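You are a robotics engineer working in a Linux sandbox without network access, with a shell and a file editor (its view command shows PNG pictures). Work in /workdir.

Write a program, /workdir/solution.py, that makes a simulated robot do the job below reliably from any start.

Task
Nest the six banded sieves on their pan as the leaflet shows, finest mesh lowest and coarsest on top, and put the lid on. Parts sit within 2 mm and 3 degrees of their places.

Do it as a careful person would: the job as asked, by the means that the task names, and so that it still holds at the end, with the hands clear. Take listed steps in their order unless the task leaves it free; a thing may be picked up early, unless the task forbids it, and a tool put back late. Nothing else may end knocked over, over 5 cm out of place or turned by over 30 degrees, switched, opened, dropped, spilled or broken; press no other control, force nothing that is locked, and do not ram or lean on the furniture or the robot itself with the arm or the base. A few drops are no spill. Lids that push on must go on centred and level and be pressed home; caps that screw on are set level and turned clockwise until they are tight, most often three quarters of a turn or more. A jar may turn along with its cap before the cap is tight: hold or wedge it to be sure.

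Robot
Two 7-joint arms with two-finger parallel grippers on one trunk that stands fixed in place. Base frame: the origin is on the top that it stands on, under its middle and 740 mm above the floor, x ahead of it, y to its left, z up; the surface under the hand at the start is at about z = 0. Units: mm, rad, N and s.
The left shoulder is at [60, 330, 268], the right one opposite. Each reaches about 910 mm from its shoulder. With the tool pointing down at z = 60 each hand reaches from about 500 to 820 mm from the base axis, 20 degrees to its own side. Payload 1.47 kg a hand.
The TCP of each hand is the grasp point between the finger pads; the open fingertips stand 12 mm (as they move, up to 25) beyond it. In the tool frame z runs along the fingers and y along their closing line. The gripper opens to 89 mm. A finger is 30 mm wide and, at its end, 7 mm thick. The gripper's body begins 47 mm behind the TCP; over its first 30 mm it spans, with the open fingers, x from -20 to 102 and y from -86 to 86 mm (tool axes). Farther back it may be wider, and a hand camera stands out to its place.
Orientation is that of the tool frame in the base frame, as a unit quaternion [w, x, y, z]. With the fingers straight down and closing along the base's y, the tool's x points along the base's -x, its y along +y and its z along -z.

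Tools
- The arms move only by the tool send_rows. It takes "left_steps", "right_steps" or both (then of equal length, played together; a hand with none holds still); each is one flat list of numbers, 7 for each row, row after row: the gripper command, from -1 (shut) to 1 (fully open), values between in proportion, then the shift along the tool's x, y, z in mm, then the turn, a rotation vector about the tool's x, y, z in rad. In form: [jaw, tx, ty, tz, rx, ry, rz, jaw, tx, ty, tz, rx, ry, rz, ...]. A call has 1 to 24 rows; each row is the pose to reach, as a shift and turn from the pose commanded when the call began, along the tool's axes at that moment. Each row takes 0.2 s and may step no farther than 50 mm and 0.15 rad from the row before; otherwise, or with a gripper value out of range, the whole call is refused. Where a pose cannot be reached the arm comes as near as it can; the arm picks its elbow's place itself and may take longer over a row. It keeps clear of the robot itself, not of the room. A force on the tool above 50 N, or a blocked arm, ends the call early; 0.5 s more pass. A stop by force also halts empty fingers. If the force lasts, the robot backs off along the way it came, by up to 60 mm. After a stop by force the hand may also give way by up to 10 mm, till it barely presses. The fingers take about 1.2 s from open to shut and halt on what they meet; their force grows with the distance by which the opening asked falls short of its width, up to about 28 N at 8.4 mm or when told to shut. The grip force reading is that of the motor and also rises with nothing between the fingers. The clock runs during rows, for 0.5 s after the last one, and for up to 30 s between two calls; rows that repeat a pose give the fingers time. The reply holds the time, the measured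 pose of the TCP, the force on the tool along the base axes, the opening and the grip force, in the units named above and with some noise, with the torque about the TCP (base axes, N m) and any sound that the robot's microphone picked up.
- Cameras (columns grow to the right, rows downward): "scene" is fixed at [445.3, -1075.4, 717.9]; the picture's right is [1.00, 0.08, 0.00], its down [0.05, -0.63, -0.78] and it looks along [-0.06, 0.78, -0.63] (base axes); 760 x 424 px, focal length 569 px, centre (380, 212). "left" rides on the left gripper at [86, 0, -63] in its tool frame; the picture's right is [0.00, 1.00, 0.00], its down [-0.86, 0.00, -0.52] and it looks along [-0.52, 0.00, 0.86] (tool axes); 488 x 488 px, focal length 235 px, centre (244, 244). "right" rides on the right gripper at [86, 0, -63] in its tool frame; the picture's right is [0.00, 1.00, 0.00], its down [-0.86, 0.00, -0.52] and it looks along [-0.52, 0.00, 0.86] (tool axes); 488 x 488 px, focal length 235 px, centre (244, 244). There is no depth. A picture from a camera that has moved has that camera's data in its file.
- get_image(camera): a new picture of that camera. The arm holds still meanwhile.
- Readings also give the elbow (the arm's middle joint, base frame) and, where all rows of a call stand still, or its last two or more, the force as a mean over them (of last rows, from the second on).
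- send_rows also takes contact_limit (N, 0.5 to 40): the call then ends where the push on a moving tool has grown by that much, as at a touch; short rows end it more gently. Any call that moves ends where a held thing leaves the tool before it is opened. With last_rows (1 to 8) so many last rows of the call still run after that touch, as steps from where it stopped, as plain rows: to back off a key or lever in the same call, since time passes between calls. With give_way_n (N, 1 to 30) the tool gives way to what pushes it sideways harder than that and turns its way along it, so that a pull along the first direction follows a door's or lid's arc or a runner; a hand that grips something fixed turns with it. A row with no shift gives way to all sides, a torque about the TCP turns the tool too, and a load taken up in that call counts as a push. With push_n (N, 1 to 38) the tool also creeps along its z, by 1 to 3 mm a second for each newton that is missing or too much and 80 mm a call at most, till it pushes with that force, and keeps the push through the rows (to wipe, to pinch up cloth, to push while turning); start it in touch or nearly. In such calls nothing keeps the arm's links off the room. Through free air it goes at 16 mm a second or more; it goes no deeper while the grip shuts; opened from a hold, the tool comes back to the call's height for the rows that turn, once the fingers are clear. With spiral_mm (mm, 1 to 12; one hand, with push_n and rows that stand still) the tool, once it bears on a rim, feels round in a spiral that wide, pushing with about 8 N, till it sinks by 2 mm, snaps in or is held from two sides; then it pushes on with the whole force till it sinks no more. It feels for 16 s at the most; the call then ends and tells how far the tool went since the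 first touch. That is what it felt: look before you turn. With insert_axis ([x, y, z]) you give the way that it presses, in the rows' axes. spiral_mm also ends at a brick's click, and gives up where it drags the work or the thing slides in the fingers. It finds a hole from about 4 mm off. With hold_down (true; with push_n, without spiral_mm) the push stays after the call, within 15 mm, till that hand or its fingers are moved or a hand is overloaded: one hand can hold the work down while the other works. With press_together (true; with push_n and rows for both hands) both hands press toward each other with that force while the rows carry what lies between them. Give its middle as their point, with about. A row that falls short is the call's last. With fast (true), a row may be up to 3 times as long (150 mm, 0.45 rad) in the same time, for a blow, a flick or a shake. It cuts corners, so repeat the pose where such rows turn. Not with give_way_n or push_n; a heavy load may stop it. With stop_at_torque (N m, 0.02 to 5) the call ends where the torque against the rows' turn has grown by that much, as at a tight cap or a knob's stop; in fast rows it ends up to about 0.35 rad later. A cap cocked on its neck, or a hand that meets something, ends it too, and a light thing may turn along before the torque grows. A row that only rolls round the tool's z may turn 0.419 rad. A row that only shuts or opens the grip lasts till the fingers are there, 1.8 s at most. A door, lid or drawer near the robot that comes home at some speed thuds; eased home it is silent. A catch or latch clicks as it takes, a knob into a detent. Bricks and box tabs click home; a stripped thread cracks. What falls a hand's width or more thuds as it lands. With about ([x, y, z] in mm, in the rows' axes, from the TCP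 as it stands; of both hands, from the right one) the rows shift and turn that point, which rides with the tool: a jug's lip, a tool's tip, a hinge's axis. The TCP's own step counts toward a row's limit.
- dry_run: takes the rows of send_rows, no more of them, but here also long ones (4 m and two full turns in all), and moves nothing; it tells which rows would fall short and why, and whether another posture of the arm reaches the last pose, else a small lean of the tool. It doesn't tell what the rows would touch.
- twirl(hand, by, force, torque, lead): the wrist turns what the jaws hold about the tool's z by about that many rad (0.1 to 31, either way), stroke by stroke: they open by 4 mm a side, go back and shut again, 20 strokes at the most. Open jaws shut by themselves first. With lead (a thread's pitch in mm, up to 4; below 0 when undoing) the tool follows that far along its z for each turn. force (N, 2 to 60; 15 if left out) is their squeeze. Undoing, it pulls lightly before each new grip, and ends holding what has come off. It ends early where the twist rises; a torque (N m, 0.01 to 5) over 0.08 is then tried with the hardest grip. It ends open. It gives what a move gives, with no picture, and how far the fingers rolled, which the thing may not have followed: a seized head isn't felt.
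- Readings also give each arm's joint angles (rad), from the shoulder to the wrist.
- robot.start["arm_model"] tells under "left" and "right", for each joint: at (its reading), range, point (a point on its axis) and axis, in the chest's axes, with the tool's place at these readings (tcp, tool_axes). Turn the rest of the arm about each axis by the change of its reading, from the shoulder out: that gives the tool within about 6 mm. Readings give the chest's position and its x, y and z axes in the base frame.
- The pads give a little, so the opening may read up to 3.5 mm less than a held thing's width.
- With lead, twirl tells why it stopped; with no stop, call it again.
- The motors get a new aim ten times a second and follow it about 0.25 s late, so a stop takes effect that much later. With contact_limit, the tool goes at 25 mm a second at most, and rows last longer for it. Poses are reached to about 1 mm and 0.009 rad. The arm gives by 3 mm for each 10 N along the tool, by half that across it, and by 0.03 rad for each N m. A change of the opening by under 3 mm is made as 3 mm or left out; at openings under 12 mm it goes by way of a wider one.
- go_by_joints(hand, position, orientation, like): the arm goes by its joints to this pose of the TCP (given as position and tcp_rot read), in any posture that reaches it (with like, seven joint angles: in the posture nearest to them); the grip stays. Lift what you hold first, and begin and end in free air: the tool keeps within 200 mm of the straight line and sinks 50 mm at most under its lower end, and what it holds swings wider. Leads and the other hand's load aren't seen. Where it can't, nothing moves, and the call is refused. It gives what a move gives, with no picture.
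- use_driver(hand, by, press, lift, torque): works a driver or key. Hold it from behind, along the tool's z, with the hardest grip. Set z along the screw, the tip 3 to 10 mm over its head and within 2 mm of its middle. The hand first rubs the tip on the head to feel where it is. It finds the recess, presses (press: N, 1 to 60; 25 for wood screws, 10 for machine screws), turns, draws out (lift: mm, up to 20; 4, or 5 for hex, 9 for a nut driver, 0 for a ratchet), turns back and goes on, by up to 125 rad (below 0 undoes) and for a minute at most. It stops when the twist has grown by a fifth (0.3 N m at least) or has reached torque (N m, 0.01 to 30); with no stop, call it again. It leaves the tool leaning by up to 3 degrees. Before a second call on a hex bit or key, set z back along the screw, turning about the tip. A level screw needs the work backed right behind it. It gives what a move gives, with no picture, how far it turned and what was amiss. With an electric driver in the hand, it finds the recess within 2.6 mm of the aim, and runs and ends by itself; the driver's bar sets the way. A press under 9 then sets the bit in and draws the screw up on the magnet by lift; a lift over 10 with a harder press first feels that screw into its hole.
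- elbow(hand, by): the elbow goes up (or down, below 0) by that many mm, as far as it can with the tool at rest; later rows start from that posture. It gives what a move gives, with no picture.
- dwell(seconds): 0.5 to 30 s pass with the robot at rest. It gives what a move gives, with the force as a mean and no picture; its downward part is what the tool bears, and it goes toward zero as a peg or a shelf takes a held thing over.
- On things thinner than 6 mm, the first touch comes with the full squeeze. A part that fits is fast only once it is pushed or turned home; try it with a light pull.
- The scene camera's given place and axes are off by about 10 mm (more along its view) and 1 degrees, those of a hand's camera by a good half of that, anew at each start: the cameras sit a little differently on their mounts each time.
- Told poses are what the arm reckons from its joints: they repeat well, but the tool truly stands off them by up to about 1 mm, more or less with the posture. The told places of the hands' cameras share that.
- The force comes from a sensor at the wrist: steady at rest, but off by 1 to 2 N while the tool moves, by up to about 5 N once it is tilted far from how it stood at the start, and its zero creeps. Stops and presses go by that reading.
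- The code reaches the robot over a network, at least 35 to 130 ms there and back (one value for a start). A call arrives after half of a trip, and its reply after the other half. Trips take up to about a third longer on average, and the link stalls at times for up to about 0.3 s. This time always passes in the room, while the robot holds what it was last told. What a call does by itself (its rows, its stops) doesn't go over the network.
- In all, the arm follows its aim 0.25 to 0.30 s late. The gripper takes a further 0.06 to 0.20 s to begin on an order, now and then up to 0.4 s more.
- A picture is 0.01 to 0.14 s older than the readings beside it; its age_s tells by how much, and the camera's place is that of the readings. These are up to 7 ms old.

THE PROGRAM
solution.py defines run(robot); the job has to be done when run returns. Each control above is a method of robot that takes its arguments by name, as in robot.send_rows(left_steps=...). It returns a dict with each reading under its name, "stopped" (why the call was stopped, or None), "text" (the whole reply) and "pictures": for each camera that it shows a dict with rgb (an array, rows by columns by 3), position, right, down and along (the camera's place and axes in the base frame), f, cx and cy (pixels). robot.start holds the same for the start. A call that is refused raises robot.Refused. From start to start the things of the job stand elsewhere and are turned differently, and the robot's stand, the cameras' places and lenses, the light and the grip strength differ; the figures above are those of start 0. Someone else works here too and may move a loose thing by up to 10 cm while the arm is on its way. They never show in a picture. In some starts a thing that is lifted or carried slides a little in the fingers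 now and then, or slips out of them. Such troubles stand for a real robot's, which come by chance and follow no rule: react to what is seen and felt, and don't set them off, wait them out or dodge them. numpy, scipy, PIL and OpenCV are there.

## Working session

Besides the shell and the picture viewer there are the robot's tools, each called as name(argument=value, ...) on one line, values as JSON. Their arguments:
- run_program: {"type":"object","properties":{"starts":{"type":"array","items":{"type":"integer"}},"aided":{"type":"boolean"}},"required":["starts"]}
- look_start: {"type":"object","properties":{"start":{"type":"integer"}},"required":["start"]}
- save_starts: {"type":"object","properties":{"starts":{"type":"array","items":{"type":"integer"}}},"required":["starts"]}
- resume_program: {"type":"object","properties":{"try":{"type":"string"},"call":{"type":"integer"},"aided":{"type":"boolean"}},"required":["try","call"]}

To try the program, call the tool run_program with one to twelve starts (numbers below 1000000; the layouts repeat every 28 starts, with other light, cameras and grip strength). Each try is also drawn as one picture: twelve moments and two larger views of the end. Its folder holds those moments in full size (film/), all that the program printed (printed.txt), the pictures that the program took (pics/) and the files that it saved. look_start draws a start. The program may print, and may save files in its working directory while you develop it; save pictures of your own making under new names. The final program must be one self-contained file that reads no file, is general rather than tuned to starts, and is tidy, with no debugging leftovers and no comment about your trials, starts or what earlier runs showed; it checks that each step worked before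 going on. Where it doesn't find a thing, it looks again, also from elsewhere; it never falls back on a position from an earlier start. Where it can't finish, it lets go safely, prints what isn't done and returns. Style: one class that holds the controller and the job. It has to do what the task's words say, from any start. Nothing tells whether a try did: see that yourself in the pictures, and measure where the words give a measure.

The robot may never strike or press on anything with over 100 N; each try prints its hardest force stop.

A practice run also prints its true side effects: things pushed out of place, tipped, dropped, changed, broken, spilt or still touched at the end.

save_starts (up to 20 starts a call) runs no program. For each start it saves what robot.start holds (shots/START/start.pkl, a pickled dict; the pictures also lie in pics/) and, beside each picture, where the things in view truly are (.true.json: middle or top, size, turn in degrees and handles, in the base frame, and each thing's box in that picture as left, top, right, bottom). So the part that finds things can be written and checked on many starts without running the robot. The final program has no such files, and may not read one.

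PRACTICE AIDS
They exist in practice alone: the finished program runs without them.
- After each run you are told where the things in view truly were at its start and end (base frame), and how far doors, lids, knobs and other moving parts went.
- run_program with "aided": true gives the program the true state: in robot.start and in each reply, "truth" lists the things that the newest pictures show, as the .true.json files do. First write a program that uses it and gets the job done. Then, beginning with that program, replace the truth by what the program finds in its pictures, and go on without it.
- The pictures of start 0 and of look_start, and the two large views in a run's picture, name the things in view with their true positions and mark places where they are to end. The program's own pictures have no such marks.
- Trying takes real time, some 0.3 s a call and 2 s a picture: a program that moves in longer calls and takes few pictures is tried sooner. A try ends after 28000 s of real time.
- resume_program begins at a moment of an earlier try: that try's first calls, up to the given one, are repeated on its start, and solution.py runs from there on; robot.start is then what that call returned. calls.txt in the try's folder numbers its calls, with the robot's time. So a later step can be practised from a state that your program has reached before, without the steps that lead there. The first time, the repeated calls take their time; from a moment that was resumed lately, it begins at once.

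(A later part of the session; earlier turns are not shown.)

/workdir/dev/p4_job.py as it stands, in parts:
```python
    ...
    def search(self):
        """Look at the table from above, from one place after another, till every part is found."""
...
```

```bash
cd /workdir/dev; cat p4_job.py; echo ------; cat wrap.py x_seat.py build.sh lib.py
```

```text
    # ------------------------------------------------------------------ looking for things

    def study_room(self):
        """Find the leaflet and the wall, which the arms have to keep clear of."""
        views = [self.prepare(camera, picture) for camera, picture in self.robot.start["pictures"].items()]
        for attempt in range(4):
            matches = [(view.camera, self.find_leaflet(view)) for view in views]
            matches = sorted((match for match in matches if match[1]), key=lambda match: -match[1].score)
            if matches and matches[0][1].score > 0.55 - 0.03 * attempt:
                best = matches[0][1]
                close_up = [leaflet for camera, leaflet in matches if camera in HANDS and leaflet.score > 0.45
                            and np.linalg.norm(leaflet.origin - best.origin) < 70]
                self.leaflet = (close_up + [best])[0]
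                self.wall = self.find_wall(views)
                for view in views:
                    if view.camera in HANDS:
                        self.take_stock(view)
                return
            for hand in HANDS:
                position, axes = self.pose(hand)
                back = self.unit((self.shoulder[hand] - position) * [1, 1, 0])
                self.move(hand, position + 25 * back + 25 * UP, axes)
            views = [self.look(camera) for camera in HANDS + ("scene",)]
        raise self.Retry("the leaflet is nowhere to be seen")

    def take_stock(self, view):
        """Note the parts that a picture shows in places where they weren't known to be."""
        for part in self.sightings(view):
            known = self.parts.get(part.name)
            if self.held is not None and part.name == self.held.name:
                continue
            if part.name in self.stacked[:-1]:
                continue
            if known is None or np.linalg.norm(known.centre - part.centre) > 25:
                self.note(part)

    def note(self, part):
        """Take this as a part's place; what is stacked under it stands on the same axis."""
        self.parts[part.name] = part
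        if part.name == self.stacked[-1]:
            for name in self.stacked[:-1]:
                self.parts[name] = Record(name=name, centre=np.r_[part.centre[:2], self.rim_height(name)], normal=UP)

    def forget(self, name):
        """A part isn't where it was thought to be; the search for it begins there."""
        self.last_place = self.parts[name].centre if name in self.parts else self.last_place
        for name in self.stacked if name in self.stacked else [name]:
            self.parts.pop(name, None)

    def missing(self):
        return [name for name in ORDER if name not in self.parts and (self.held is None or name != self.held.name)]

    def search(self):
        """Look at the table from above, from one place after another, till every part is found."""
        spots = np.array(list(product(range(-200, 850, 50), range(-850, 850, 50), [HEIGHT["red"]])), float)
        interest = np.exp(-np.linalg.norm(spots - self.last_place, axis=1) / 200) * (self.room_distance(spots) > 20)
        lookouts = []
        for hand in HANDS if self.held is None else [self.held.hand]:
            postures = self.high_postures(hand, *np.transpose(list(product(
                np.arange(-1.5, 2.6, 0.25), (300, 420, 540), [330], range(-2, 3)))))
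            rest = self.rest_posture(self.other(hand))
            postures = postures[self.clearance(hand, postures, FULL_OPENING, self.load_of(hand), other_q=rest) > 25]
            origins, axes = self.links(hand, postures)
            for q, origin, axes in zip(postures, origins[:, 6], axes[:, 6]):
                x, y, z = ((spots - origin) @ axes - CAMERA).T
                slant = np.hypot(x, y) / z
                shown = (slant > 0.45) & (slant < 1.1) & (x < 0) & (np.abs(y) < 0.7 * z - 0.4 * x - 30)
                lookouts.append(Record(hand=hand, q=q, shown=shown & ((x > -0.65 * z) | (np.abs(y) > 0.55 * z))))
        for _ in range(14):
            if not self.missing() or not lookouts:
                break
            gains = [interest[lookout.shown].sum() * (1.0 if lookout.hand == self.working else 0.6) for lookout in lookouts]
            lookout = lookouts.pop(int(np.argmax(gains)))
            hand = lookout.hand
            way = self.route(hand, self.joints(hand), lookout.q, FULL_OPENING, self.load_of(hand),
                             self.rest_posture(self.other(hand)), effort=1)
            if way:
                self.make_way_for(hand)
                self.travel(hand, lookout.q, way)
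                view = self.look(hand)
                self.take_stock(view)
                interest[lookout.shown] *= np.where(self.in_sight(view, spots[lookout.shown]), 0.1, 0.6)
        if self.missing():
            raise self.Retry("not found: " + ", ".join(self.missing()))

    def measure(self, view, part, spread=(4, 2, 0.02)):
        """Where a part that is thought to be about here truly is, or None if it doesn't show there."""
        covers = self.covers_of(view, part.centre)
        fit = self.fit_rim(view, part, spread, covers)
        if fit is None or fit.found < 0.6 or self.recognise(view, fit, covers) not in (part.name, None):
            return None
        return fit

    def calibrate(self, hand):
        """Find how a hand's camera truly sits, from pictures of standing parts taken all round."""
        here = self.pose(hand)[0]
        for height, part in product((120, 170, 230), sorted(
                self.parts.values(), key=lambda part: np.linalg.norm(part.centre - here))):
            x, y, _ = part.centre - self.shoulder[hand]
            postures = self.high_postures(hand, np.arctan2(y, x) * self.mirror[hand], np.hypot(x, y),
                                          height + np.array([100, 100, 0, 0, 0]), [1, -1, -2, 0, 2])
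            if part.name not in self.stacked[1:] and (self.clearance(hand, postures, FULL_OPENING) > 25).all():
                break
        else:
            raise self.Retry(f"no room to calibrate the {hand} camera")
        views = []
        for q in postures:
            self.travel(hand, q)
            self.call("dwell", seconds=0.5)
            views.append(self.look(hand))
        self.fit_mount(hand, views)

    def fit_mount(self, hand, views):
        standing = [part for part in self.parts.values() if abs(part.centre[2] - HEIGHT[part.name]) < 1]
        for spread in ((8, 8, 0.005), (3, 3, 0.002)):
            marks = []  # a view, the number of a part, and where that part is seen in the camera's axes
            for view, (number, part) in product(map(self.mounted, views), enumerate(standing)):
                ray = part.centre - view.position
                fit = np.hypot(*ray[:2]) < -1.2 * ray[2] and self.measure(view, part, spread)
                if fit and fit.seen > 0.7:
                    marks.append((view, number, (fit.centre - view.position) @ view.axes))

            def misfits(values):
                rows = [values[:6] / np.repeat([8, 0.015], 3),
                        (values[6:] - np.ravel([part.centre[:2] for part in standing])) / 30]
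                for view, number, seen in marks:
                    view = self.mounted(view, values[:6])
                    centre = np.r_[values[6 + 2 * number:8 + 2 * number], standing[number].centre[2]]
                    miss, sight = (centre - view.position) @ view.axes - seen, self.unit(seen)
                    rows.append((miss - 0.8 * (miss @ sight) * sight) / (0.0015 * np.linalg.norm(seen)))
                return np.concatenate(rows)

            start = np.r_[self.mount[hand], np.ravel([part.centre[:2] for part in standing])]
            values = least_squares(misfits, start, loss="soft_l1", x_scale="jac").x
            agreed = np.linalg.norm(misfits(values)[len(values):].reshape(-1, 3), axis=1) < 3
            self.debug = values, misfits(values)[len(values):].reshape(-1, 3), [standing[m[1]].name for m in marks]
            if agreed.sum() < 4:
                self.take_stock(views[0])
                raise self.Retry(f"the {hand} camera's pictures don't agree")
            self.mount[hand] = values[:6]
            for number in {number for _, number, _ in marks}:
                standing[number].centre = np.r_[values[6 + 2 * number:8 + 2 * number], standing[number].centre[2]]
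        self.calibrated.add(hand)

    # ------------------------------------------------------------------ taking and placing

    def held_place(self):
        """Where the held part is in the base frame."""
        position, axes = self.pose(self.held.hand)
        return Record(name=self.held.name, centre=position + axes @ self.held.centre, normal=axes @ self.held.normal)

    def seat_for(self, name):
        """Where a part is when it sits on top of the stack."""
        centre = self.parts[self.stacked[-1]].centre + (HEIGHT[name] - SKIRT) * UP
        return Record(name=name, centre=centre, normal=UP)

    def sits(self, part):
        miss = part.centre - self.seat_for(part.name).centre
        return np.hypot(*miss[:2]) < 3 and abs(miss[2]) < 2.5 and np.hypot(*part.normal[:2]) < 0.04

    def bring(self, grip, place, lift, **manner):
        """Move a hand so that a part in this grip would be `lift` above a place, and square to it."""
        axes = self.pose(grip.hand)[1]
        axes = self.tipping(axes @ grip.normal, place.normal) @ axes
        return self.move(grip.hand, place.centre + lift * place.normal - axes @ grip.centre, axes, **manner)

    def look_at(self, hand, name):
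        """Measure a part anew with a hand's camera; it may have been moved."""
        view = self.look(hand)
        part = self.measure(view, self.parts[name]) or self.measure(view, self.parts[name], (15, 4, 0.05))
        if part is None:
            self.forget(name)
            self.take_stock(view)
            raise self.Retry(f"the {name} part isn't where it was")
        self.note(part)
        return part

    def pick(self, plan):
        grip = plan.grip
        hand, name = grip.hand, grip.name
        self.set_opening(hand, self.opening_for(name))
        self.travel(hand, plan.pick.q[HOVER], plan.reach)
        self.bring(grip, self.look_at(hand, name), 34)
        part = self.look_at(hand, name)
        if self.bring(grip, part, 0, step=4, contact_limit=5):
            raise self.Retry(f"the fingers met something on their way to the {name} part")
        self.set_opening(hand, 0.0)
        if not self.grip_holds(hand, name):
            raise self.Retry(f"the fingers missed the {name} part")
        position, axes = self.pose(hand)
        self.held = Record(hand=hand, name=name, centre=(part.centre - position) @ axes, normal=part.normal @ axes)
        del self.parts[name]
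        self.move(hand, position + plan.lift * part.normal, step=15)

    def check_grip(self, view):
        """Measure how the held part lies in the fingers; it may have slid."""
        position, axes = self.pose(self.held.hand)
        expected = self.held_place()
        fits = [self.fit_rim(view, expected, spread) for spread in ((2, 2, 0.03), (6, 6, 0.15))]
        part = max((fit for fit in fits if fit is not None), key=lambda fit: fit.found, default=None)
        if part is None or part.found < 0.55:
            raise self.Retry(f"the {self.held.name} part doesn't show in the fingers")
        self.held.centre, self.held.normal = (part.centre - position) @ axes, part.normal @ axes

    def put_on_stack(self, way, known=None):
        hand, name, below = self.held.hand, self.held.name, self.stacked[-1]
        self.travel(hand, way.q[ABOVE_SEAT], known)
        self.call("dwell", seconds=0.5)
        for lift in (32, 19):
            view = self.look(hand)
            self.check_grip(view)
            top = self.measure(view, self.parts[below], (3, 0.3, 0.003))
            if top is None:
                self.forget(below)
                raise self.Retry("the stack isn't where it was")
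            self.note(top)
            self.bring(self.held, self.seat_for(name), lift, step=8)
        self.lower_into(self.seat_for(name))
        self.let_go()
        self.look_at(hand, name)

    def let_go(self):
        """Open the fingers from a part that has been set down, and draw them out."""
        part, hand, self.held = self.held_place(), self.held.hand, None
        self.parts[part.name] = part
        self.set_opening(hand, self.opening_for(part.name))
        self.rise(hand, HOVER, step=15)

    # ------------------------------------------------------------------ the job

    def step(self):
        """Do what comes next; tell whether the job is done."""
        if self.leaflet is None:
            self.study_room()
        if self.missing():
            self.search()
        if len(self.stacked) == len(ORDER):
            return True
        name = ORDER[len(self.stacked)]
        seat = self.seat_for(name)
        if self.held is not None:
            ways = self.ways_onto(self.held, seat)
            self.put_on_stack(ways[0])
        elif self.sits(self.parts[name]):
            self.stacked.append(name)
        else:
            plan = self.plan_transfer(self.parts[name], seat)
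            if plan is None:
                raise self.Retry(f"no way to bring the {name} part to the stack")
            self.make_way_for(plan.grip.hand)
            if plan.grip.hand not in self.calibrated:
                self.calibrate(plan.grip.hand)
            else:
                self.pick(plan)
                self.put_on_stack(plan.put, plan.carry)
        return False

    def back_off(self):
        """After a trouble: open empty fingers, and take the hand up from whatever it is at."""
        hand = self.working
        if hand is not None:
            if self.held is None:
                self.set_opening(hand, max(self.opening[hand], 24.0))
            if self.clearance(hand, self.joints(hand), self.opening[hand], self.held)[0] < 15:
                self.move(hand, self.pose(hand)[0] + 45 * UP, step=10, contact_limit=15)

    def do_job(self):
        troubles, shaken = 0, False
        while troubles < 8:
            try:
                if shaken:
                    self.back_off()
                shaken = False
                if self.step():
                    print("The sieves are nested on their pan, with the lid on.")
                    break
            except self.Retry as trouble:
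                print(f"Trying again: {trouble}.")
                troubles, shaken = troubles + 1, True
        else:
            print("Not done: " + ", ".join(ORDER[len(self.stacked):]) + " not on the stack.")


def run(robot):
    SieveStacker(robot).do_job()
------


import pickle, time, traceback
np.set_printoptions(precision=2, suppress=True, linewidth=200)
def short(n): return n.split('-')[0] if 'banded' in n else n.split()[-1]
class Dev(SieveStacker):
    n = 0
    log = []
    truth = {}
    def tr(self, reply):
        for t in reply.get('truth', []) or []:
            self.truth[short(t['name'])] = t
    def call(self, control, **a):
        try:
            return super().call(control, **a)
        finally:
            self.n += 1
            s = self.state; h = a.get('hand') or ('left' if 'left_steps' in a else 'right' if 'right_steps' in a else self.working or 'right')
            extra = ' JERR %.2f' % np.abs(np.array(a['like']) - self.joints(h)).max() if 'like' in a else ''
            print(' #%d t%.1f %s %s p%s q%s F%s o%.1f J%s%s %s' % (self.n, s['time_s'], control[:4], h[0], s[h + '_position'], s[h + '_tcp_rot'], s[h + '_contact_force'], s[h + '_opening'], self.joints(h), extra, (s.get('stopped') or '')[:60]), s.get('sound') or s.get('sounds') or '')
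    def look(self, camera):
        reply = self.robot.get_image(camera=camera); self.n += 1; self.tr(reply)
        print(' #%d look %s' % (self.n, camera))
        self.log.append(dict(n=self.n, camera=camera, state={k: v for k, v in self.state.items() if k not in ('pictures', 'arm_model')}, truth=reply.get('truth'),
                             parts={k: (p.centre, p.normal) for k, p in self.parts.items()}, held=self.held and dict(vars(self.held)), stacked=list(self.stacked),
                             mount={h: m.copy() for h, m in self.mount.items()}, leaflet=self.leaflet, wall=self.wall, why=[f.name for f in traceback.extract_stack()[-3:-1]]))
        return self.prepare(camera, reply['pictures'][camera])
    def say(self, tag, part):
        t = self.truth.get(part.name)
        mid = part.centre - part.normal * (HEIGHT[part.name] / 2 if part.name != 'lid' else -6.5)
        print('    %s %s c%s tilt%s seen %.2f found %.2f' % (tag, part.name, part.centre, np.degrees(part.normal[:2]), getattr(part, 'seen', 0), getattr(part, 'found', 0)), ('TRUE %s tilt %s err %s' % (t['centre'], t['tilt'], mid - t['centre'])) if t else '')
    def note(self, part):
        self.say('note', part); super().note(part)
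    def check_grip(self, view):
        super().check_grip(view); self.say('held', self.held_place()); print('      in tool', self.held.centre, np.degrees(self.held.normal[:2]))
    def fit_mount(self, hand, views):
        try: super().fit_mount(hand, views)
        finally: print('    mount', hand, self.mount[hand][:3], np.degrees(self.mount[hand][3:]), list(zip(self.debug[2], np.linalg.norm(self.debug[1], axis=1).round(1).tolist())))
    def plan_transfer(self, part, seat):
        t = time.process_time(); p = super().plan_transfer(part, seat)
        print('PLAN', part.name, p and (p.grip.hand, p.grip.centre, round(p.pick.cost, 1), round(p.put.cost, 1), p.lift), '%.1fs' % (time.process_time() - t)); return p
    def study_room(self):
        super().study_room(); print('ROOM', self.leaflet, self.wall)
    def let_go(self):
        self.say('release', self.held_place()); super().let_go()
def run(robot):
    job = Dev(robot); job.tr(robot.start)
    try: job.do_job()
    finally:
        pickle.dump(dict(log=job.log, start={k: v for k, v in robot.start.items() if k != 'pictures'}), open('log.pkl', 'wb'))

class X(Dev):
    todo = {}
    def lower_into(self, seat):
        hand, name = self.held.hand, self.held.name
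        kind = self.kind = self.todo.setdefault(name, list(self.random.permutation(list('ABCD'))) if name in ('red', 'yellow', 'white') else ['E']).pop() if self.todo.get(name, 1) else 'E'
        a = self.random.uniform(0, 6.3); self.off = 1.0 * np.array([np.cos(a), np.sin(a), 0]) * (kind != 'E')
        seat = Record(centre=seat.centre + self.off, normal=UP)
        self.bring(self.held, seat, 11, step=4)
        t = np.linspace(0, 1, 24); circle = np.c_[np.cos(t * 6 * np.pi), np.sin(t * 6 * np.pi), np.zeros((24, 4))] * (1 - t)[:, None]
        if kind in 'BE':
            if not self.bring(self.held, seat, 2.5, step=2, contact_limit=4):
                self.play(hand, 2.5 * circle + np.outer(t, [0, 0, 1.5, 0, 0, 0]))
            self.move(hand, self.pose(hand)[0] - 6 * UP, step=1.5, contact_limit=4)
        else:
            self.bring(self.held, seat, -5, step=2, contact_limit=4)
        print('    touched', self.held_place().centre - seat.centre)
        if kind == 'C':
            self.play(hand, np.outer([0, 0, 0, .5, 1, .5, 0, -.5, -1, -.5, 0, 0], [0, 0, 0, 0, 0, .06]), push_n=5, about=self.held.centre.tolist())
        if kind == 'D':
            self.play(hand, 2.0 * circle, push_n=3)
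        print('    settled', self.held_place().centre - seat.centre)
    def sits(self, part):
        seat = self.seat_for(part.name); below = self.parts[self.stacked[-1]]
        if np.linalg.norm(part.centre - seat.centre) > 10: return False
        print('RESULT', part.name, self.kind, 'off', self.off, 'miss', part.centre - seat.centre, 'abs %.2f' % (part.centre[2] - self.rim_height(part.name)), 'tilt', np.degrees(part.normal[:2]), 'below', np.degrees(below.normal[:2]), self.truth[part.name])
        return self.kind == 'E'
def run(robot):
    job = X(robot); job.tr(robot.start)
    try: job.do_job()
    finally:
        pickle.dump(dict(log=job.log, start={k: v for k, v in robot.start.items() if k != 'pictures'}), open('log.pkl', 'wb'))
#!/bin/bash
cd /workdir
cat dev/p0_head.py dev/p1_motion.py dev/p2_see.py dev/p3_parts.py dev/p4_job.py > solution.py
[ "$1" = dev ] && cat dev/wrap.py >> solution.py
python3 -m py_compile solution.py && rm -rf __pycache__; wc -l solution.py
import time,sys,os
exec(open('/workdir/dev/util.py').read())
exec(''.join(open(f).read() for f in sorted(glob.glob('/workdir/dev/p[0-9]_*.py'))))
def short(n): return n.split('-')[0] if 'banded' in n else n.split()[-1]
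def true_leaflet(t):
    a=np.radians(t['yaw']); e=np.array([np.cos(a),np.sin(a),0]); n=np.array([-e[1],e[0],0])
    return Record(origin=np.array([*t['centre'][:2],0])-96.5*n,back=n,across=e)
def fresh(i):
    s=start(i); J=SieveStacker(Record(start=s)); J.state=dict(s); return J,s
def true_parts(i):
    P={}
    th=things(i)
    if i==1: th['small sieve pan']={'centre':[225,-200,15]}
    for n,t in th.items():
        k=short(n)
        if k in ORDER: P[k]=Record(name=k,centre=np.array([*t['centre'][:2],HEIGHT[k]]),normal=UP)
    return P
def draw(J,im,view,part,k,covers=(),col=None):
    pts,sides,signs,seen=J.rim_edges(view,part,covers)
    px=(J.project(view,pts)+.5)*k
    for e in range(len(pts)):
        for j in range(0,pts.shape[1],2):
            if seen[e,j]:
                ok=not hasattr(part,'tops') or (part.tops[e,j]>0.025 and abs(part.offsets[e,j])<.9)
                cv2.circle(im,tuple(int(a*8) for a in px[e,j]),8,col or ((0,255,0) if ok else (0,0,255)),-1,cv2.LINE_AA,3)
def big(p,k): return cv2.resize(np.ascontiguousarray(p['rgb'][...,::-1]),None,fx=k,fy=k,interpolation=cv2.INTER_CUBIC)
def loadrun(run):
    """list of (J, view, entry, picture) makers for a logged run"""
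    d=pickle.load(open(f'/workdir/runs/{run}/log.pkl','rb'))
    files=sorted(f for f in glob.glob(f'/workdir/runs/{run}/pics/*.png') if not os.path.basename(f).startswith('000_'))
    assert len(files)>=len(d['log']),(len(files),len(d['log']))
    for e,f in zip(d['log'],files[len(files)-len(d['log']):]):
        assert f.endswith(e['camera']+'.png'); e['file']=f; e['start']=d['start']
        e['true']={short(t['name']):t for t in e['truth'] or []}
    return d['log']
def restore(e):
    J=SieveStacker(Record(start=e['start'])); J.state=e['state']; J.mount={h:m.copy() for h,m in e['mount'].items()}
    J.parts={k:Record(name=k,centre=c,normal=n) for k,(c,n) in e['parts'].items()}; J.held=e['held'] and Record(**e['held'])
    J.stacked=list(e['stacked']); J.leaflet=e['leaflet']; J.wall=e['wall']; p=loadpic(e['file'])
    return J,J.prepare(e['camera'],p),p
```

```bash
cd /workdir; ls runs/007_start2 runs/007_start2/film; tail -60 runs/007_start2/printed.txt | cut -c1-230
```

```text
runs/007_start2:
calls.txt
film
film.png
log.pkl
pics
printed.txt
solution.py

runs/007_start2/film:
00_0s.png
01_26s.png
02_55s.png
03_81s.png
04_105s.png
05_136s.png
06_179s.png
07_228s.png
08_283s.png
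09_356s.png
10_466s.png
11_550s.png
 #376 look right
    held black c[ 300.93 -191.16  260.61] tilt[-0.2   0.04] seen 0.00 found 0.00 TRUE [302.0, -192.0, 242.0] tilt 0 err [-1.01  0.82 -0.39]
      in tool [ -0.02 -49.52   1.95] [0.04 0.05]
    note white c[ 301.24 -191.11  180.54] tilt[-0.33  0.39] seen 0.39 found 0.96 TRUE [302.0, -191.0, 161.0] tilt 0 err [-0.65 -0.24  0.54]
 #377 t500.2 send r p[318.3, -237.9, 244.4] q[0.001, 0.984, 0.176, 0.002] F[-0.3, 0.2, -1.2] o4.4 J[ 0.34 -0.71  0.01  2.6   0.    1.25 -0.01]  
 #378 look right
    held black c[ 300.94 -191.1   242.2 ] tilt[-0.2   0.05] seen 0.00 found 0.00 TRUE [302.0, -192.0, 224.0] tilt 0 err [-0.99  0.88 -0.8 ]
      in tool [ -0.07 -49.92   2.06] [0.03 0.04]
    note white c[ 301.12 -190.94  180.51] tilt[-0.31  0.4 ] seen 0.34 found 0.95 TRUE [302.0, -191.0, 161.0] tilt 0 err [-0.78 -0.07  0.51]
 #379 t501.5 send r p[318.0, -237.1, 231.6] q[-0.002, 0.985, 0.175, -0.003] F[0.0, 0.3, -1.3] o4.4 J[ 0.34 -0.7   0.    2.63  0.01  1.22 -0.02]  
 #380 t502.9 send r p[319.0, -237.6, 223.6] q[-0.001, 0.984, 0.176, 0.001] F[-0.5, 0.2, -1.2] o4.4 J[ 0.34 -0.7   0.01  2.65  0.01  1.19 -0.02]  
 #381 t504.6 send r p[318.7, -238.0, 215.1] q[-0.001, 0.984, 0.176, 0.001] F[-0.2, 0.2, -1.3] o4.4 J[ 0.34 -0.69  0.01  2.67  0.01  1.16 -0.02]  
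 #382 t510.8 send r p[318.4, -238.2, 213.7] q[0.002, 0.985, 0.174, -0.001] F[0.3, 0.4, -0.3] o4.4 J[ 0.33 -0.69  0.01  2.68  0.    1.16 -0.01]  
 #383 t512.0 send r p[318.4, -238.3, 213.7] q[0.001, 0.985, 0.174, -0.001] F[-0.3, 0.1, 0.7] o4.4 J[ 0.33 -0.69  0.01  2.68  0.    1.16 -0.01] stopped in row 3 (right hand): the force on the tool changed 
    touched [ 0.11 -0.48  1.05]
    settled [ 0.11 -0.48  1.05]
    release black c[ 301.23 -191.43  211.56] tilt[0.13 0.11] seen 0.00 found 0.00 TRUE [302.0, -192.0, 224.0] tilt 0 err [ -0.81   0.54 -31.44]
 #384 t513.3 send r p[318.5, -238.3, 213.6] q[0.001, 0.985, 0.174, -0.001] F[-0.3, 0.2, 0.2] o23.9 J[ 0.33 -0.69  0.01  2.68  0.    1.16 -0.01]  
 #385 t515.1 send r p[318.6, -238.5, 283.8] q[0.001, 0.985, 0.174, -0.001] F[-0.7, 0.5, -0.3] o23.9 J[ 0.33 -0.72  0.01  2.49  0.    1.37 -0.01]  
 #386 look right
    note black c[ 301.41 -191.8   211.3 ] tilt[-0.12  0.68] seen 0.89 found 0.98 TRUE [302.0, -192.0, 193.0] tilt 1 err [-0.55 -0.02 -0.7 ]
RESULT black E off [ 0. -0.  0.] miss [ 0.29 -0.85  0.79] abs 1.30 tilt [-0.12  0.68] below [-0.31  0.4 ] {'name': 'black-banded sieve', 'centre': [302.0, -192.0, 193.0], 'size': [105.0, 105.0, 38.0], 'yaw': -13.0, 'tilt': 1, 'foo
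PLAN lid ('right', array([ 0.,  0., 29.]), np.float64(1.7), np.float64(1.4), 70) 0.1s
 #387 t517.1 send r p[318.6, -238.5, 283.6] q[0.001, 0.985, 0.174, -0.001] F[-0.5, 0.3, -0.3] o42.1 J[ 0.33 -0.72  0.01  2.49  0.    1.37 -0.01]  
 #388 t518.9 go_b r p[552.4, -234.6, 281.6] q[0.0, 0.996, 0.089, -0.001] F[-0.5, 0.3, 0.0] o42.1 J[ 0.24  0.08 -0.05  1.79  0.    1.27  0.01] JERR 0.05  
 #389 t521.3 go_b r p[738.5, -298.0, 110.0] q[-0.002, 1.0, 0.0, -0.001] F[-0.1, -0.1, -0.1] o42.1 J[ 0.06  0.87 -0.02  1.1   0.02  1.18  0.04] JERR 0.02  
 #390 look right
    note lid c[ 730.84 -295.04   10.51] tilt[-0.25  0.03] seen 1.00 found 1.00 TRUE [731.0, -296.0, 17.0] tilt 0 err [-0.19  0.97  0.01]
 #391 t523.3 send r p[731.1, -295.3, 72.3] q[0.001, 1.0, 0.001, 0.002] F[0.0, -0.3, 0.1] o42.1 J[ 0.07  0.87 -0.02  1.21  0.02  1.06  0.04]  
 #392 look right
    note lid c[ 731.19 -295.09   10.49] tilt[-0.12  0.14] seen 0.79 found 1.00 TRUE [731.0, -296.0, 17.0] tilt 0 err [ 0.18  0.92 -0.01]
 #393 t526.0 send r p[731.0, -295.3, 39.9] q[0.001, 1.0, 0.001, 0.003] F[0.2, -0.2, 0.1] o42.1 J[ 0.07  0.92 -0.02  1.22  0.02  1.    0.04]  
 #394 t527.7 send r p[731.0, -295.3, 40.0] q[0.001, 1.0, 0.001, 0.003] F[-0.5, 0.1, 0.3] o22.1 J[ 0.07  0.92 -0.02  1.22  0.02  1.    0.04]  
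 #395 t529.5 send r p[731.0, -295.1, 110.3] q[0.001, 1.0, 0.001, 0.003] F[0.2, 0.2, -0.7] o22.1 J[ 0.07  0.83 -0.02  1.17  0.02  1.14  0.04]  
 #396 t531.1 go_b r p[536.9, -189.7, 281.6] q[-0.002, 0.992, 0.13, 0.0] F[0.4, 0.1, -0.7] o22.1 J[ 0.21  0.06  0.07  1.81 -0.    1.26  0.03] JERR 0.09  
 #397 t532.9 go_b r p[301.2, -191.5, 292.0] q[-0.001, 0.966, 0.26, 0.0] F[-0.1, 0.1, -1.1] o21.6 J[ 0.5  -0.7   0.01  2.46  0.01  1.39 -0.01] JERR 0.02  
 #398 t533.9 dwel r p[301.7, -191.6, 292.2] q[0.0, 0.966, 0.259, 0.0] F[-0.1, 0.0, -0.6] o21.6 J[ 0.5  -0.7   0.01  2.46  0.01  1.38 -0.01]  
 #399 look right
    held lid c[ 301.   -191.96  262.79] tilt[0.56 0.02] seen 0.00 found 0.00 TRUE [302.0, -192.0, 268.0] tilt 1 err [-0.94  0.05  1.29]
      in tool [-0.79 -0.04 29.41] [0.5  0.26]
    note black c[ 301.73 -191.85  211.28] tilt[-0.12  0.69] seen 0.34 found 1.00 TRUE [302.0, -192.0, 193.0] tilt 1 err [-0.23 -0.08 -0.72]
 #400 t535.4 send r p[301.8, -191.4, 274.7] q[0.0, 0.966, 0.259, 0.004] F[0.0, 0.7, -1.2] o21.6 J[ 0.5  -0.71  0.02  2.51  0.01  1.33 -0.01]  
 #401 look right
    held lid c[ 301.09 -192.02  245.24] tilt[ 0.34 -0.  ] seen 0.00 found 0.00 TRUE [302.0, -192.0, 251.0] tilt 0 err [-0.87 -0.02  0.74]
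      in tool [-1.15  0.12 29.45] [0.73 0.29]
    note black c[ 301.72 -191.8   211.25] tilt[-0.11  0.69] seen 0.29 found 1.00 TRUE [302.0, -192.0, 193.0] tilt 1 err [-0.24 -0.03 -0.75]
 #402 t536.7 send r p[302.7, -191.4, 261.8] q[0.0, 0.966, 0.259, 0.008] F[-0.3, 0.2, -1.0] o21.6 J[ 0.5  -0.71  0.02  2.55  0.01  1.28 -0.01]  
 #403 t538.1 send r p[301.7, -191.6, 253.7] q[0.0, 0.966, 0.259, 0.008] F[0.3, 0.2, -0.8] o21.6 J[ 0.5  -0.71  0.02  2.58  0.01  1.26 -0.01]  
 #404 t539.8 send r p[302.4, -191.4, 244.9] q[0.002, 0.966, 0.259, 0.005] F[-0.5, -0.1, -1.1] o21.6 J[ 0.5  -0.7   0.02  2.59  0.01  1.24 -0.01]  
 #405 t545.2 send r p[302.2, -191.3, 244.3] q[0.002, 0.966, 0.259, 0.007] F[0.0, 0.0, 0.0] o21.6 J[ 0.5  -0.7   0.02  2.6   0.01  1.24 -0.01]  
 #406 t546.4 send r p[302.4, -191.2, 244.1] q[0.002, 0.966, 0.259, 0.007] F[-0.3, -0.2, 0.6] o21.6 J[ 0.5  -0.7   0.02  2.6   0.01  1.23 -0.01] stopped in row 3 (right hand): the force on the tool changed 
    touched [ 0.17 -0.09  1.39]
    settled [ 0.17 -0.09  1.39]
    release lid c[ 301.89 -191.88  214.64] tilt[-0.05  0.13] seen 0.00 found 0.00 TRUE [302.0, -192.0, 251.0] tilt 0 err [ -0.11   0.13 -29.86]
 #407 t547.7 send r p[302.4, -191.2, 244.1] q[0.002, 0.966, 0.259, 0.007] F[-0.1, -0.1, 0.2] o42.1 J[ 0.5  -0.7   0.02  2.6   0.01  1.23 -0.01]  
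 #408 t549.5 send r p[302.3, -191.2, 313.4] q[0.002, 0.966, 0.259, 0.007] F[-0.2, 0.2, 0.1] o42.1 J[ 0.49 -0.7   0.02  2.4   0.01  1.43 -0.01]  
 #409 look right
    note lid c[ 302.14 -191.82  214.57] tilt[-0.51 -0.22] seen 1.00 found 1.00 TRUE [302.0, -192.0, 220.0] tilt 0 err [0.09 0.16 1.07]
RESULT lid E off [ 0. -0.  0.] miss [ 0.42 -0.02  1.31] abs 2.57 tilt [-0.51 -0.22] below [-0.11  0.69] {'name': 'small sieve lid', 'centre': [302.0, -192.0, 220.0], 'size': [105.0, 105.0, 33.0], 'yaw': 106.0, 'tilt': 0, 'foot_top
The sieves are nested on their pan, with the lid on.
```

View /workdir/runs/007_start2/film.png

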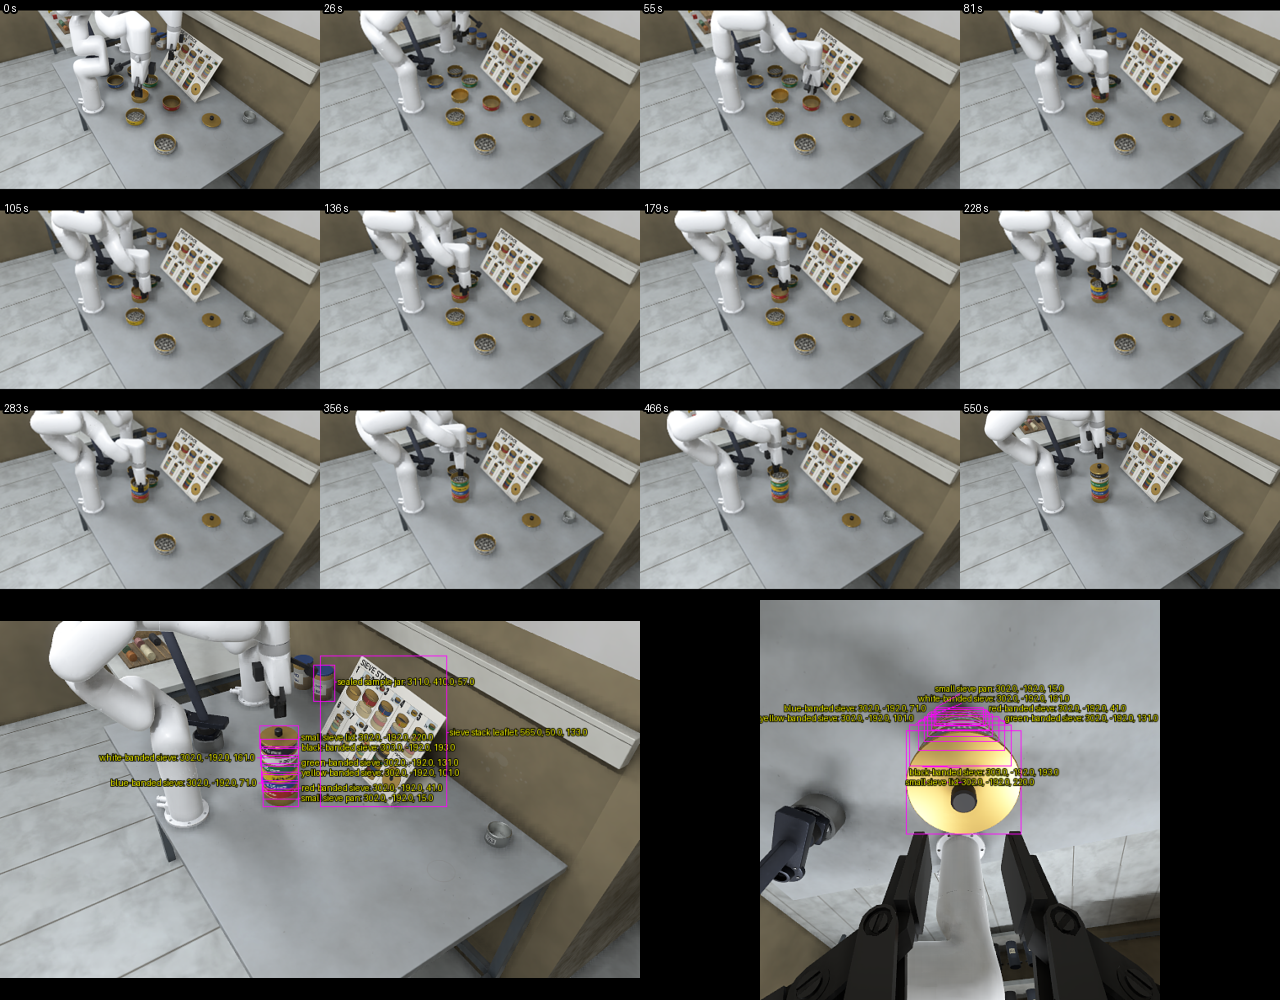

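```bash
cd /workdir; python3 - <<'E'
import re,glob
for s in (2,4,7):
    L=open(f'runs/007_start{s}/printed.txt').read().split('\n')
    t=se=None; yaw={}
    for l in L:
        if 'touched' in l: t=l.split('touched')[1]
        if 'settled' in l: se=l.split('settled')[1]
        if l.startswith('RESULT'):
            m=re.search(r"RESULT (\w+) (\w).*miss (\[.*?\]) abs (\S+) tilt (\[.*?\]).*'yaw': ([-\d.]+)",l)
            print(s,m[1],m[2],'touch',t,'settled',se,'miss',m[3],'abs',m[4],'tilt',m[5],'yaw',m[6])
E
grep -h -i "pan" shots/2/pics/*scene.true.json | head -3 | cut -c1-300; python3 -c "
import json,glob
for s in (2,4,7):
    for f in glob.glob(f'/workdir/shots/{s}/pics/*scene.true.json'):
        d=json.load(open(f)); d=d if isinstance(d,list) else d.get('things',d)
        print(s,[(t['name'],t['yaw']) for t in d])
"
```

```text
2 red D touch  [0.42 0.   0.56] settled  [ 0.51  0.2  -0.42] miss [ 1.64  0.21 -0.27] abs -0.25 tilt [-0.16  0.03] yaw 92.0
2 red C touch  [ 0.2  -0.32  1.11] settled  [0.97 0.75 0.1 ] miss [ 0.25 -0.36 -0.14] abs -0.08 tilt [-0.16 -0.08] yaw 92.0
2 red B touch  [-0.5   0.13 -0.1 ] settled  [-0.5   0.13 -0.1 ] miss [0.44 0.36 0.3 ] abs 0.38 tilt [ 0.13 -0.56] yaw 96.0
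2 red A touch  [0.5  0.58 0.1 ] settled  [0.5  0.58 0.1 ] miss [-0.26  0.    0.46] abs 0.54 tilt [-0.09 -0.49] yaw 96.0
2 red E touch  [-0.08  0.7  -0.35] settled  [-0.08  0.7  -0.35] miss [0.12 0.34 0.09] abs 0.19 tilt [0.01 0.07] yaw 95.0
2 blue E touch  [-0.04 -0.33  0.89] settled  [-0.04 -0.33  0.89] miss [-0.02 -0.75  0.64] abs 0.87 tilt [-0.79  0.06] yaw -120.0
2 yellow C touch  [0.66 0.09 1.77] settled  [ 0.19 -0.18  0.89] miss [-0.25 -0.16  0.66] abs 1.57 tilt [0.58 0.72] yaw -103.0
2 yellow D touch  [0.16 0.08 1.33] settled  [ 0.46 -0.32  0.83] miss [0.44 0.49 0.02] abs 0.94 tilt [-0.6  -0.27] yaw -101.0
2 yellow A touch  [0.71 0.87 0.81] settled  [0.71 0.87 0.81] miss [0.86 0.09 0.47] abs 1.46 tilt [-1.29 -0.62] yaw -100.0
2 yellow B touch  [ 0.12  0.51 -0.3 ] settled  [ 0.12  0.51 -0.3 ] miss [ 0.    0.2  -0.27] abs 0.74 tilt [-0.64 -0.5 ] yaw -99.0
2 yellow E touch  [ 0.85 -0.09 -0.05] settled  [ 0.85 -0.09 -0.05] miss [ 0.74 -0.29 -0.24] abs 0.87 tilt [-0.57 -0.02] yaw -98.0
2 green E touch  [-0.17  0.31  0.21] settled  [-0.17  0.31  0.21] miss [-0.22  0.45  0.85] abs 1.66 tilt [0.08 0.42] yaw -137.0
2 white A touch  [-0.37  0.25  1.1 ] settled  [-0.37  0.25  1.1 ] miss [-0.12 -0.9   0.51] abs 2.14 tilt [-0.02  0.67] yaw -70.0
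2 white D touch  [ 0.95  0.04 -0.19] settled  [ 0.55  0.54 -0.72] miss [-0.45  0.9  -0.18] abs 1.43 tilt [-0.6   0.58] yaw -71.0
2 white B touch  [ 0.07 -0.61  0.93] settled  [ 0.07 -0.61  0.93] miss [-0.02 -1.2   0.39] abs 1.98 tilt [0.75 0.46] yaw -69.0
2 white C touch  [0.07 0.34 0.48] settled  [-0.25 -0.22 -1.77] miss [ 0.28  1.09 -1.25] abs 0.34 tilt [-0.54  0.41] yaw -70.0
2 white E touch  [ 0.36  0.57 -0.48] settled  [ 0.36  0.57 -0.48] miss [ 0.24  0.4  -0.9 ] abs 0.57 tilt [-0.35  0.39] yaw -71.0
2 black E touch  [ 0.11 -0.48  1.05] settled  [ 0.11 -0.48  1.05] miss [ 0.29 -0.85  0.79] abs 1.30 tilt [-0.12  0.68] yaw -13.0
2 lid E touch  [ 0.17 -0.09  1.39] settled  [ 0.17 -0.09  1.39] miss [ 0.42 -0.02  1.31] abs 2.57 tilt [-0.51 -0.22] yaw 106.0
4 red A touch  [-0.01  0.18  0.09] settled  [-0.01  0.18  0.09] miss [1.04 0.56 0.93] abs 0.97 tilt [-0.53  0.13] yaw 102.0
4 red C touch  [0.37 0.21 0.39] settled  [ 0.17  0.08 -0.21] miss [ 1.06 -0.1   0.71] abs 0.80 tilt [-0.44  0.62] yaw 102.0
4 red B touch  [0.31 0.3  0.3 ] settled  [0.31 0.3  0.3 ] miss [ 0.46 -0.53  0.77] abs 0.90 tilt [ 0.36 -0.61] yaw 102.0
4 red D touch  [ 0.09  0.49 -0.48] settled  [-0.22 -0.23 -1.  ] miss [1.21 0.28 0.49] abs 0.68 tilt [-0.08  0.05] yaw 102.0
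4 red E touch  [ 0.1   0.68 -1.06] settled  [ 0.1   0.68 -1.06] miss [ 0.31  1.22 -0.02] abs 0.18 tilt [0.02 0.03] yaw 101.0
4 blue E touch  [ 0.39 -0.25 -0.27] settled  [ 0.39 -0.25 -0.27] miss [ 0.31 -0.39 -0.01] abs 0.24 tilt [-0.13  0.23] yaw -99.0
4 yellow D touch  [ 0.31 -0.41 -0.07] settled  [-0.28  0.28 -0.46] miss [-0.67  0.96  0.2 ] abs 0.47 tilt [ 0.43 -0.2 ] yaw 86.0
4 yellow B touch  [-0.3  -0.26  1.59] settled  [-0.3  -0.26  1.59] miss [ 0.21 -1.21  0.38] abs 0.78 tilt [-0.35  0.86] yaw 87.0
4 yellow C touch  [-0.   -0.11  1.3 ] settled  [0.28 0.23 1.06] miss [-0.97 -2.11 -0.48] abs 0.01 tilt [-0.02  0.14] yaw 86.0
4 yellow A touch  [0.46 0.67 1.98] settled  [0.46 0.67 1.98] miss [-0.59 -0.51 -0.4 ] abs 0.20 tilt [-0.01  0.15] yaw 86.0
4 yellow E touch  [ 0.49 -0.05 -1.32] settled  [ 0.49 -0.05 -1.32] miss [ 0.71  0.22 -0.34] abs 0.32 tilt [-0.04 -0.05] yaw 87.0
4 green E touch  [-0.37  0.16  0.33] settled  [-0.37  0.16  0.33] miss [ 0.14 -0.2   0.58] abs 0.87 tilt [ 0.14 -0.44] yaw -129.0
4 white C touch  [ 0.42 -0.1   0.68] settled  [ 0.31  0.19 -0.53] miss [-0.38  0.14 -0.18] abs 0.71 tilt [ 0.25 -0.75] yaw 101.0
4 white B touch  [-0.15 -0.38 -0.57] settled  [-0.15 -0.38 -0.57] miss [0.42 1.23 0.32] abs 1.20 tilt [-0.26 -0.05] yaw 99.0
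4 white A touch  [ 0.09 -0.01  0.2 ] settled  [ 0.09 -0.01  0.2 ] miss [0.87 0.57 1.03] abs 1.86 tilt [-0.08 -0.1 ] yaw 98.0
4 white D touch  [0.63 0.53 0.63] settled  [ 0.15  0.13 -0.68] miss [-1.32  0.73  0.03] abs 0.82 tilt [-0.83  0.43] yaw 97.0
4 white E touch  [ 0.36  0.31 -0.47] settled  [ 0.36  0.31 -0.47] miss [ 0.14  0.65 -0.13] abs 0.69 tilt [-0.18  0.17] yaw 97.0
4 black E touch  [0.14 0.48 0.39] settled  [0.14 0.48 0.39] miss [-0.32  0.77  1.06] abs 1.87 tilt [ 0.09 -0.16] yaw -53.0
4 lid E touch  [0.43 0.45 0.45] settled  [0.43 0.45 0.45] miss [0.16 0.28 0.12] abs 2.01 tilt [ 0.08 -0.44] yaw 177.0
7 red C touch  [0.65 0.08 0.5 ] settled  [ 1.26  0.8  -0.22] miss [0.44 0.32 0.79] abs 0.81 tilt [0.71 0.1 ] yaw -79.0
7 red D touch  [0.62 0.42 0.22] settled  [ 0.11  0.23 -0.43] miss [ 0.6  -0.56  0.35] abs 0.40 tilt [0.7  0.24] yaw -80.0
7 red B touch  [ 0.79  0.22 -0.22] settled  [ 0.79  0.22 -0.22] miss [-0.3  -0.81  0.6 ] abs 0.69 tilt [-0.27  0.33] yaw -82.0
7 red A touch  [0.01 0.02 0.06] settled  [0.01 0.02 0.06] miss [ 0.13 -0.17 -0.06] abs 0.06 tilt [ 0.44 -0.59] yaw -83.0
7 red E touch  [-0.04  0.24  0.05] settled  [-0.04  0.24  0.05] miss [-0.08  0.48  0.31] abs 0.47 tilt [0.28 0.31] yaw -84.0
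7 blue E touch  [-0.43  0.17  0.64] settled  [-0.43  0.17  0.64] miss [-0.16  0.2   0.34] abs 0.82 tilt [ 0.23 -0.31] yaw 153.0
7 yellow C touch  [-0.09  0.23  3.26] settled  [ 0.51  0.39 -1.14] miss [ 1.71  1.05 -0.47] abs 0.49 tilt [-0.09  0.64] yaw 117.0
7 yellow D touch  [ 0.15 -0.16  0.  ] settled  [ 0.45  0.25 -0.71] miss [ 0.88  0.87 -0.  ] abs 0.92 tilt [ 0.14 -0.67] yaw 117.0
7 yellow B touch  [ 0.93 -0.31 -0.37] settled  [ 0.93 -0.31 -0.37] miss [ 0.25 -1.54  0.19] abs 1.06 tilt [ 0.57 -0.39] yaw 117.0
7 yellow A touch  [ 0.91  0.52 -0.37] settled  [ 0.91  0.52 -0.37] miss [ 0.25  0.   -0.1 ] abs 0.74 tilt [ 0.21 -0.32] yaw 117.0
7 yellow E touch  [ 0.49 -0.09 -0.49] settled  [ 0.49 -0.09 -0.49] miss [ 0.18 -0.38  0.14] abs 0.99 tilt [-0.39  0.  ] yaw 118.0
7 green E touch  [-0.32  0.23 -0.82] settled  [-0.32  0.23 -0.82] miss [-0.41  0.72 -0.13] abs 0.84 tilt [-0.23  0.25] yaw -89.0
7 white C touch  [ 0.72 -0.25  0.36] settled  [ 0.74 -0.19 -0.38] miss [-0.06  0.71  0.33] abs 1.29 tilt [-0.26 -0.69] yaw 162.0
7 white B touch  [0.7  0.32 0.46] settled  [0.7  0.32 0.46] miss [1.17 1.04 0.35] abs 1.23 tilt [-0.3   0.29] yaw 162.0
7 white A touch  [0.13 0.37 0.07] settled  [0.13 0.37 0.07] miss [-0.15 -0.39  0.36] abs 1.23 tilt [-0.3  -0.03] yaw 163.0
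7 white D touch  [0.41 0.44 0.34] settled  [ 0.6   0.09 -0.66] miss [-0.32 -0.37  0.17] abs 0.93 tilt [ 0.34 -0.3 ] yaw 162.0
7 white E touch  [ 0.25 -0.62  0.08] settled  [ 0.25 -0.62  0.08] miss [ 0.21 -0.71  0.49] abs 1.16 tilt [0.06 0.07] yaw 163.0
7 black E touch  [-0.21  0.56  1.22] settled  [-0.21  0.56  1.22] miss [-0.04  0.12  0.76] abs 1.99 tilt [ 0.15 -0.31] yaw 101.0
7 lid E touch  [ 0.45 -0.09  0.72] settled  [ 0.45 -0.09  0.72] miss [ 0.26 -0.2   0.7 ] abs 2.66 tilt [0.03 0.85] yaw 133.0
{"time_s": 0.0, "things": [{"name": "red-banded sieve", "centre": [496.0, -224.0, 19.0], "size": [105.0, 105.0, 38.0], "yaw": 81.0, "tilt": 0, "foot_top_z": [0.0, 38.0], "box": [386, 201, 429, 240]}, {"name": "blue-banded sieve", "centre": [116.0, -106.0, 19.0], "size": [105.0, 105.0, 38.0], "yaw": 
2 [('red-banded sieve', 81.0), ('blue-banded sieve', -70.0), ('yellow-banded sieve', -142.0), ('green-banded sieve', -136.0), ('white-banded sieve', -121.0), ('black-banded sieve', 27.0), ('small sieve lid', 68.0), ('sieve stack leaflet', -49.0), ('small sieve pan', -45.0)]
4 [('red-banded sieve', 45.0), ('blue-banded sieve', -59.0), ('yellow-banded sieve', 84.0), ('green-banded sieve', -99.0), ('white-banded sieve', 32.0), ('black-banded sieve', -53.0), ('small sieve lid', 87.0), ('sieve stack leaflet', -92.0), ('small sieve pan', -90.0)]
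7 [('red-banded sieve', -129.0), ('blue-banded sieve', -165.0), ('yellow-banded sieve', 116.0), ('green-banded sieve', -79.0), ('white-banded sieve', 71.0), ('black-banded sieve', 132.0), ('small sieve lid', 63.0), ('small sieve pan', -90.0), ('sieve stack leaflet', -93.0), ('sealed sample jar', -70.0)]
```

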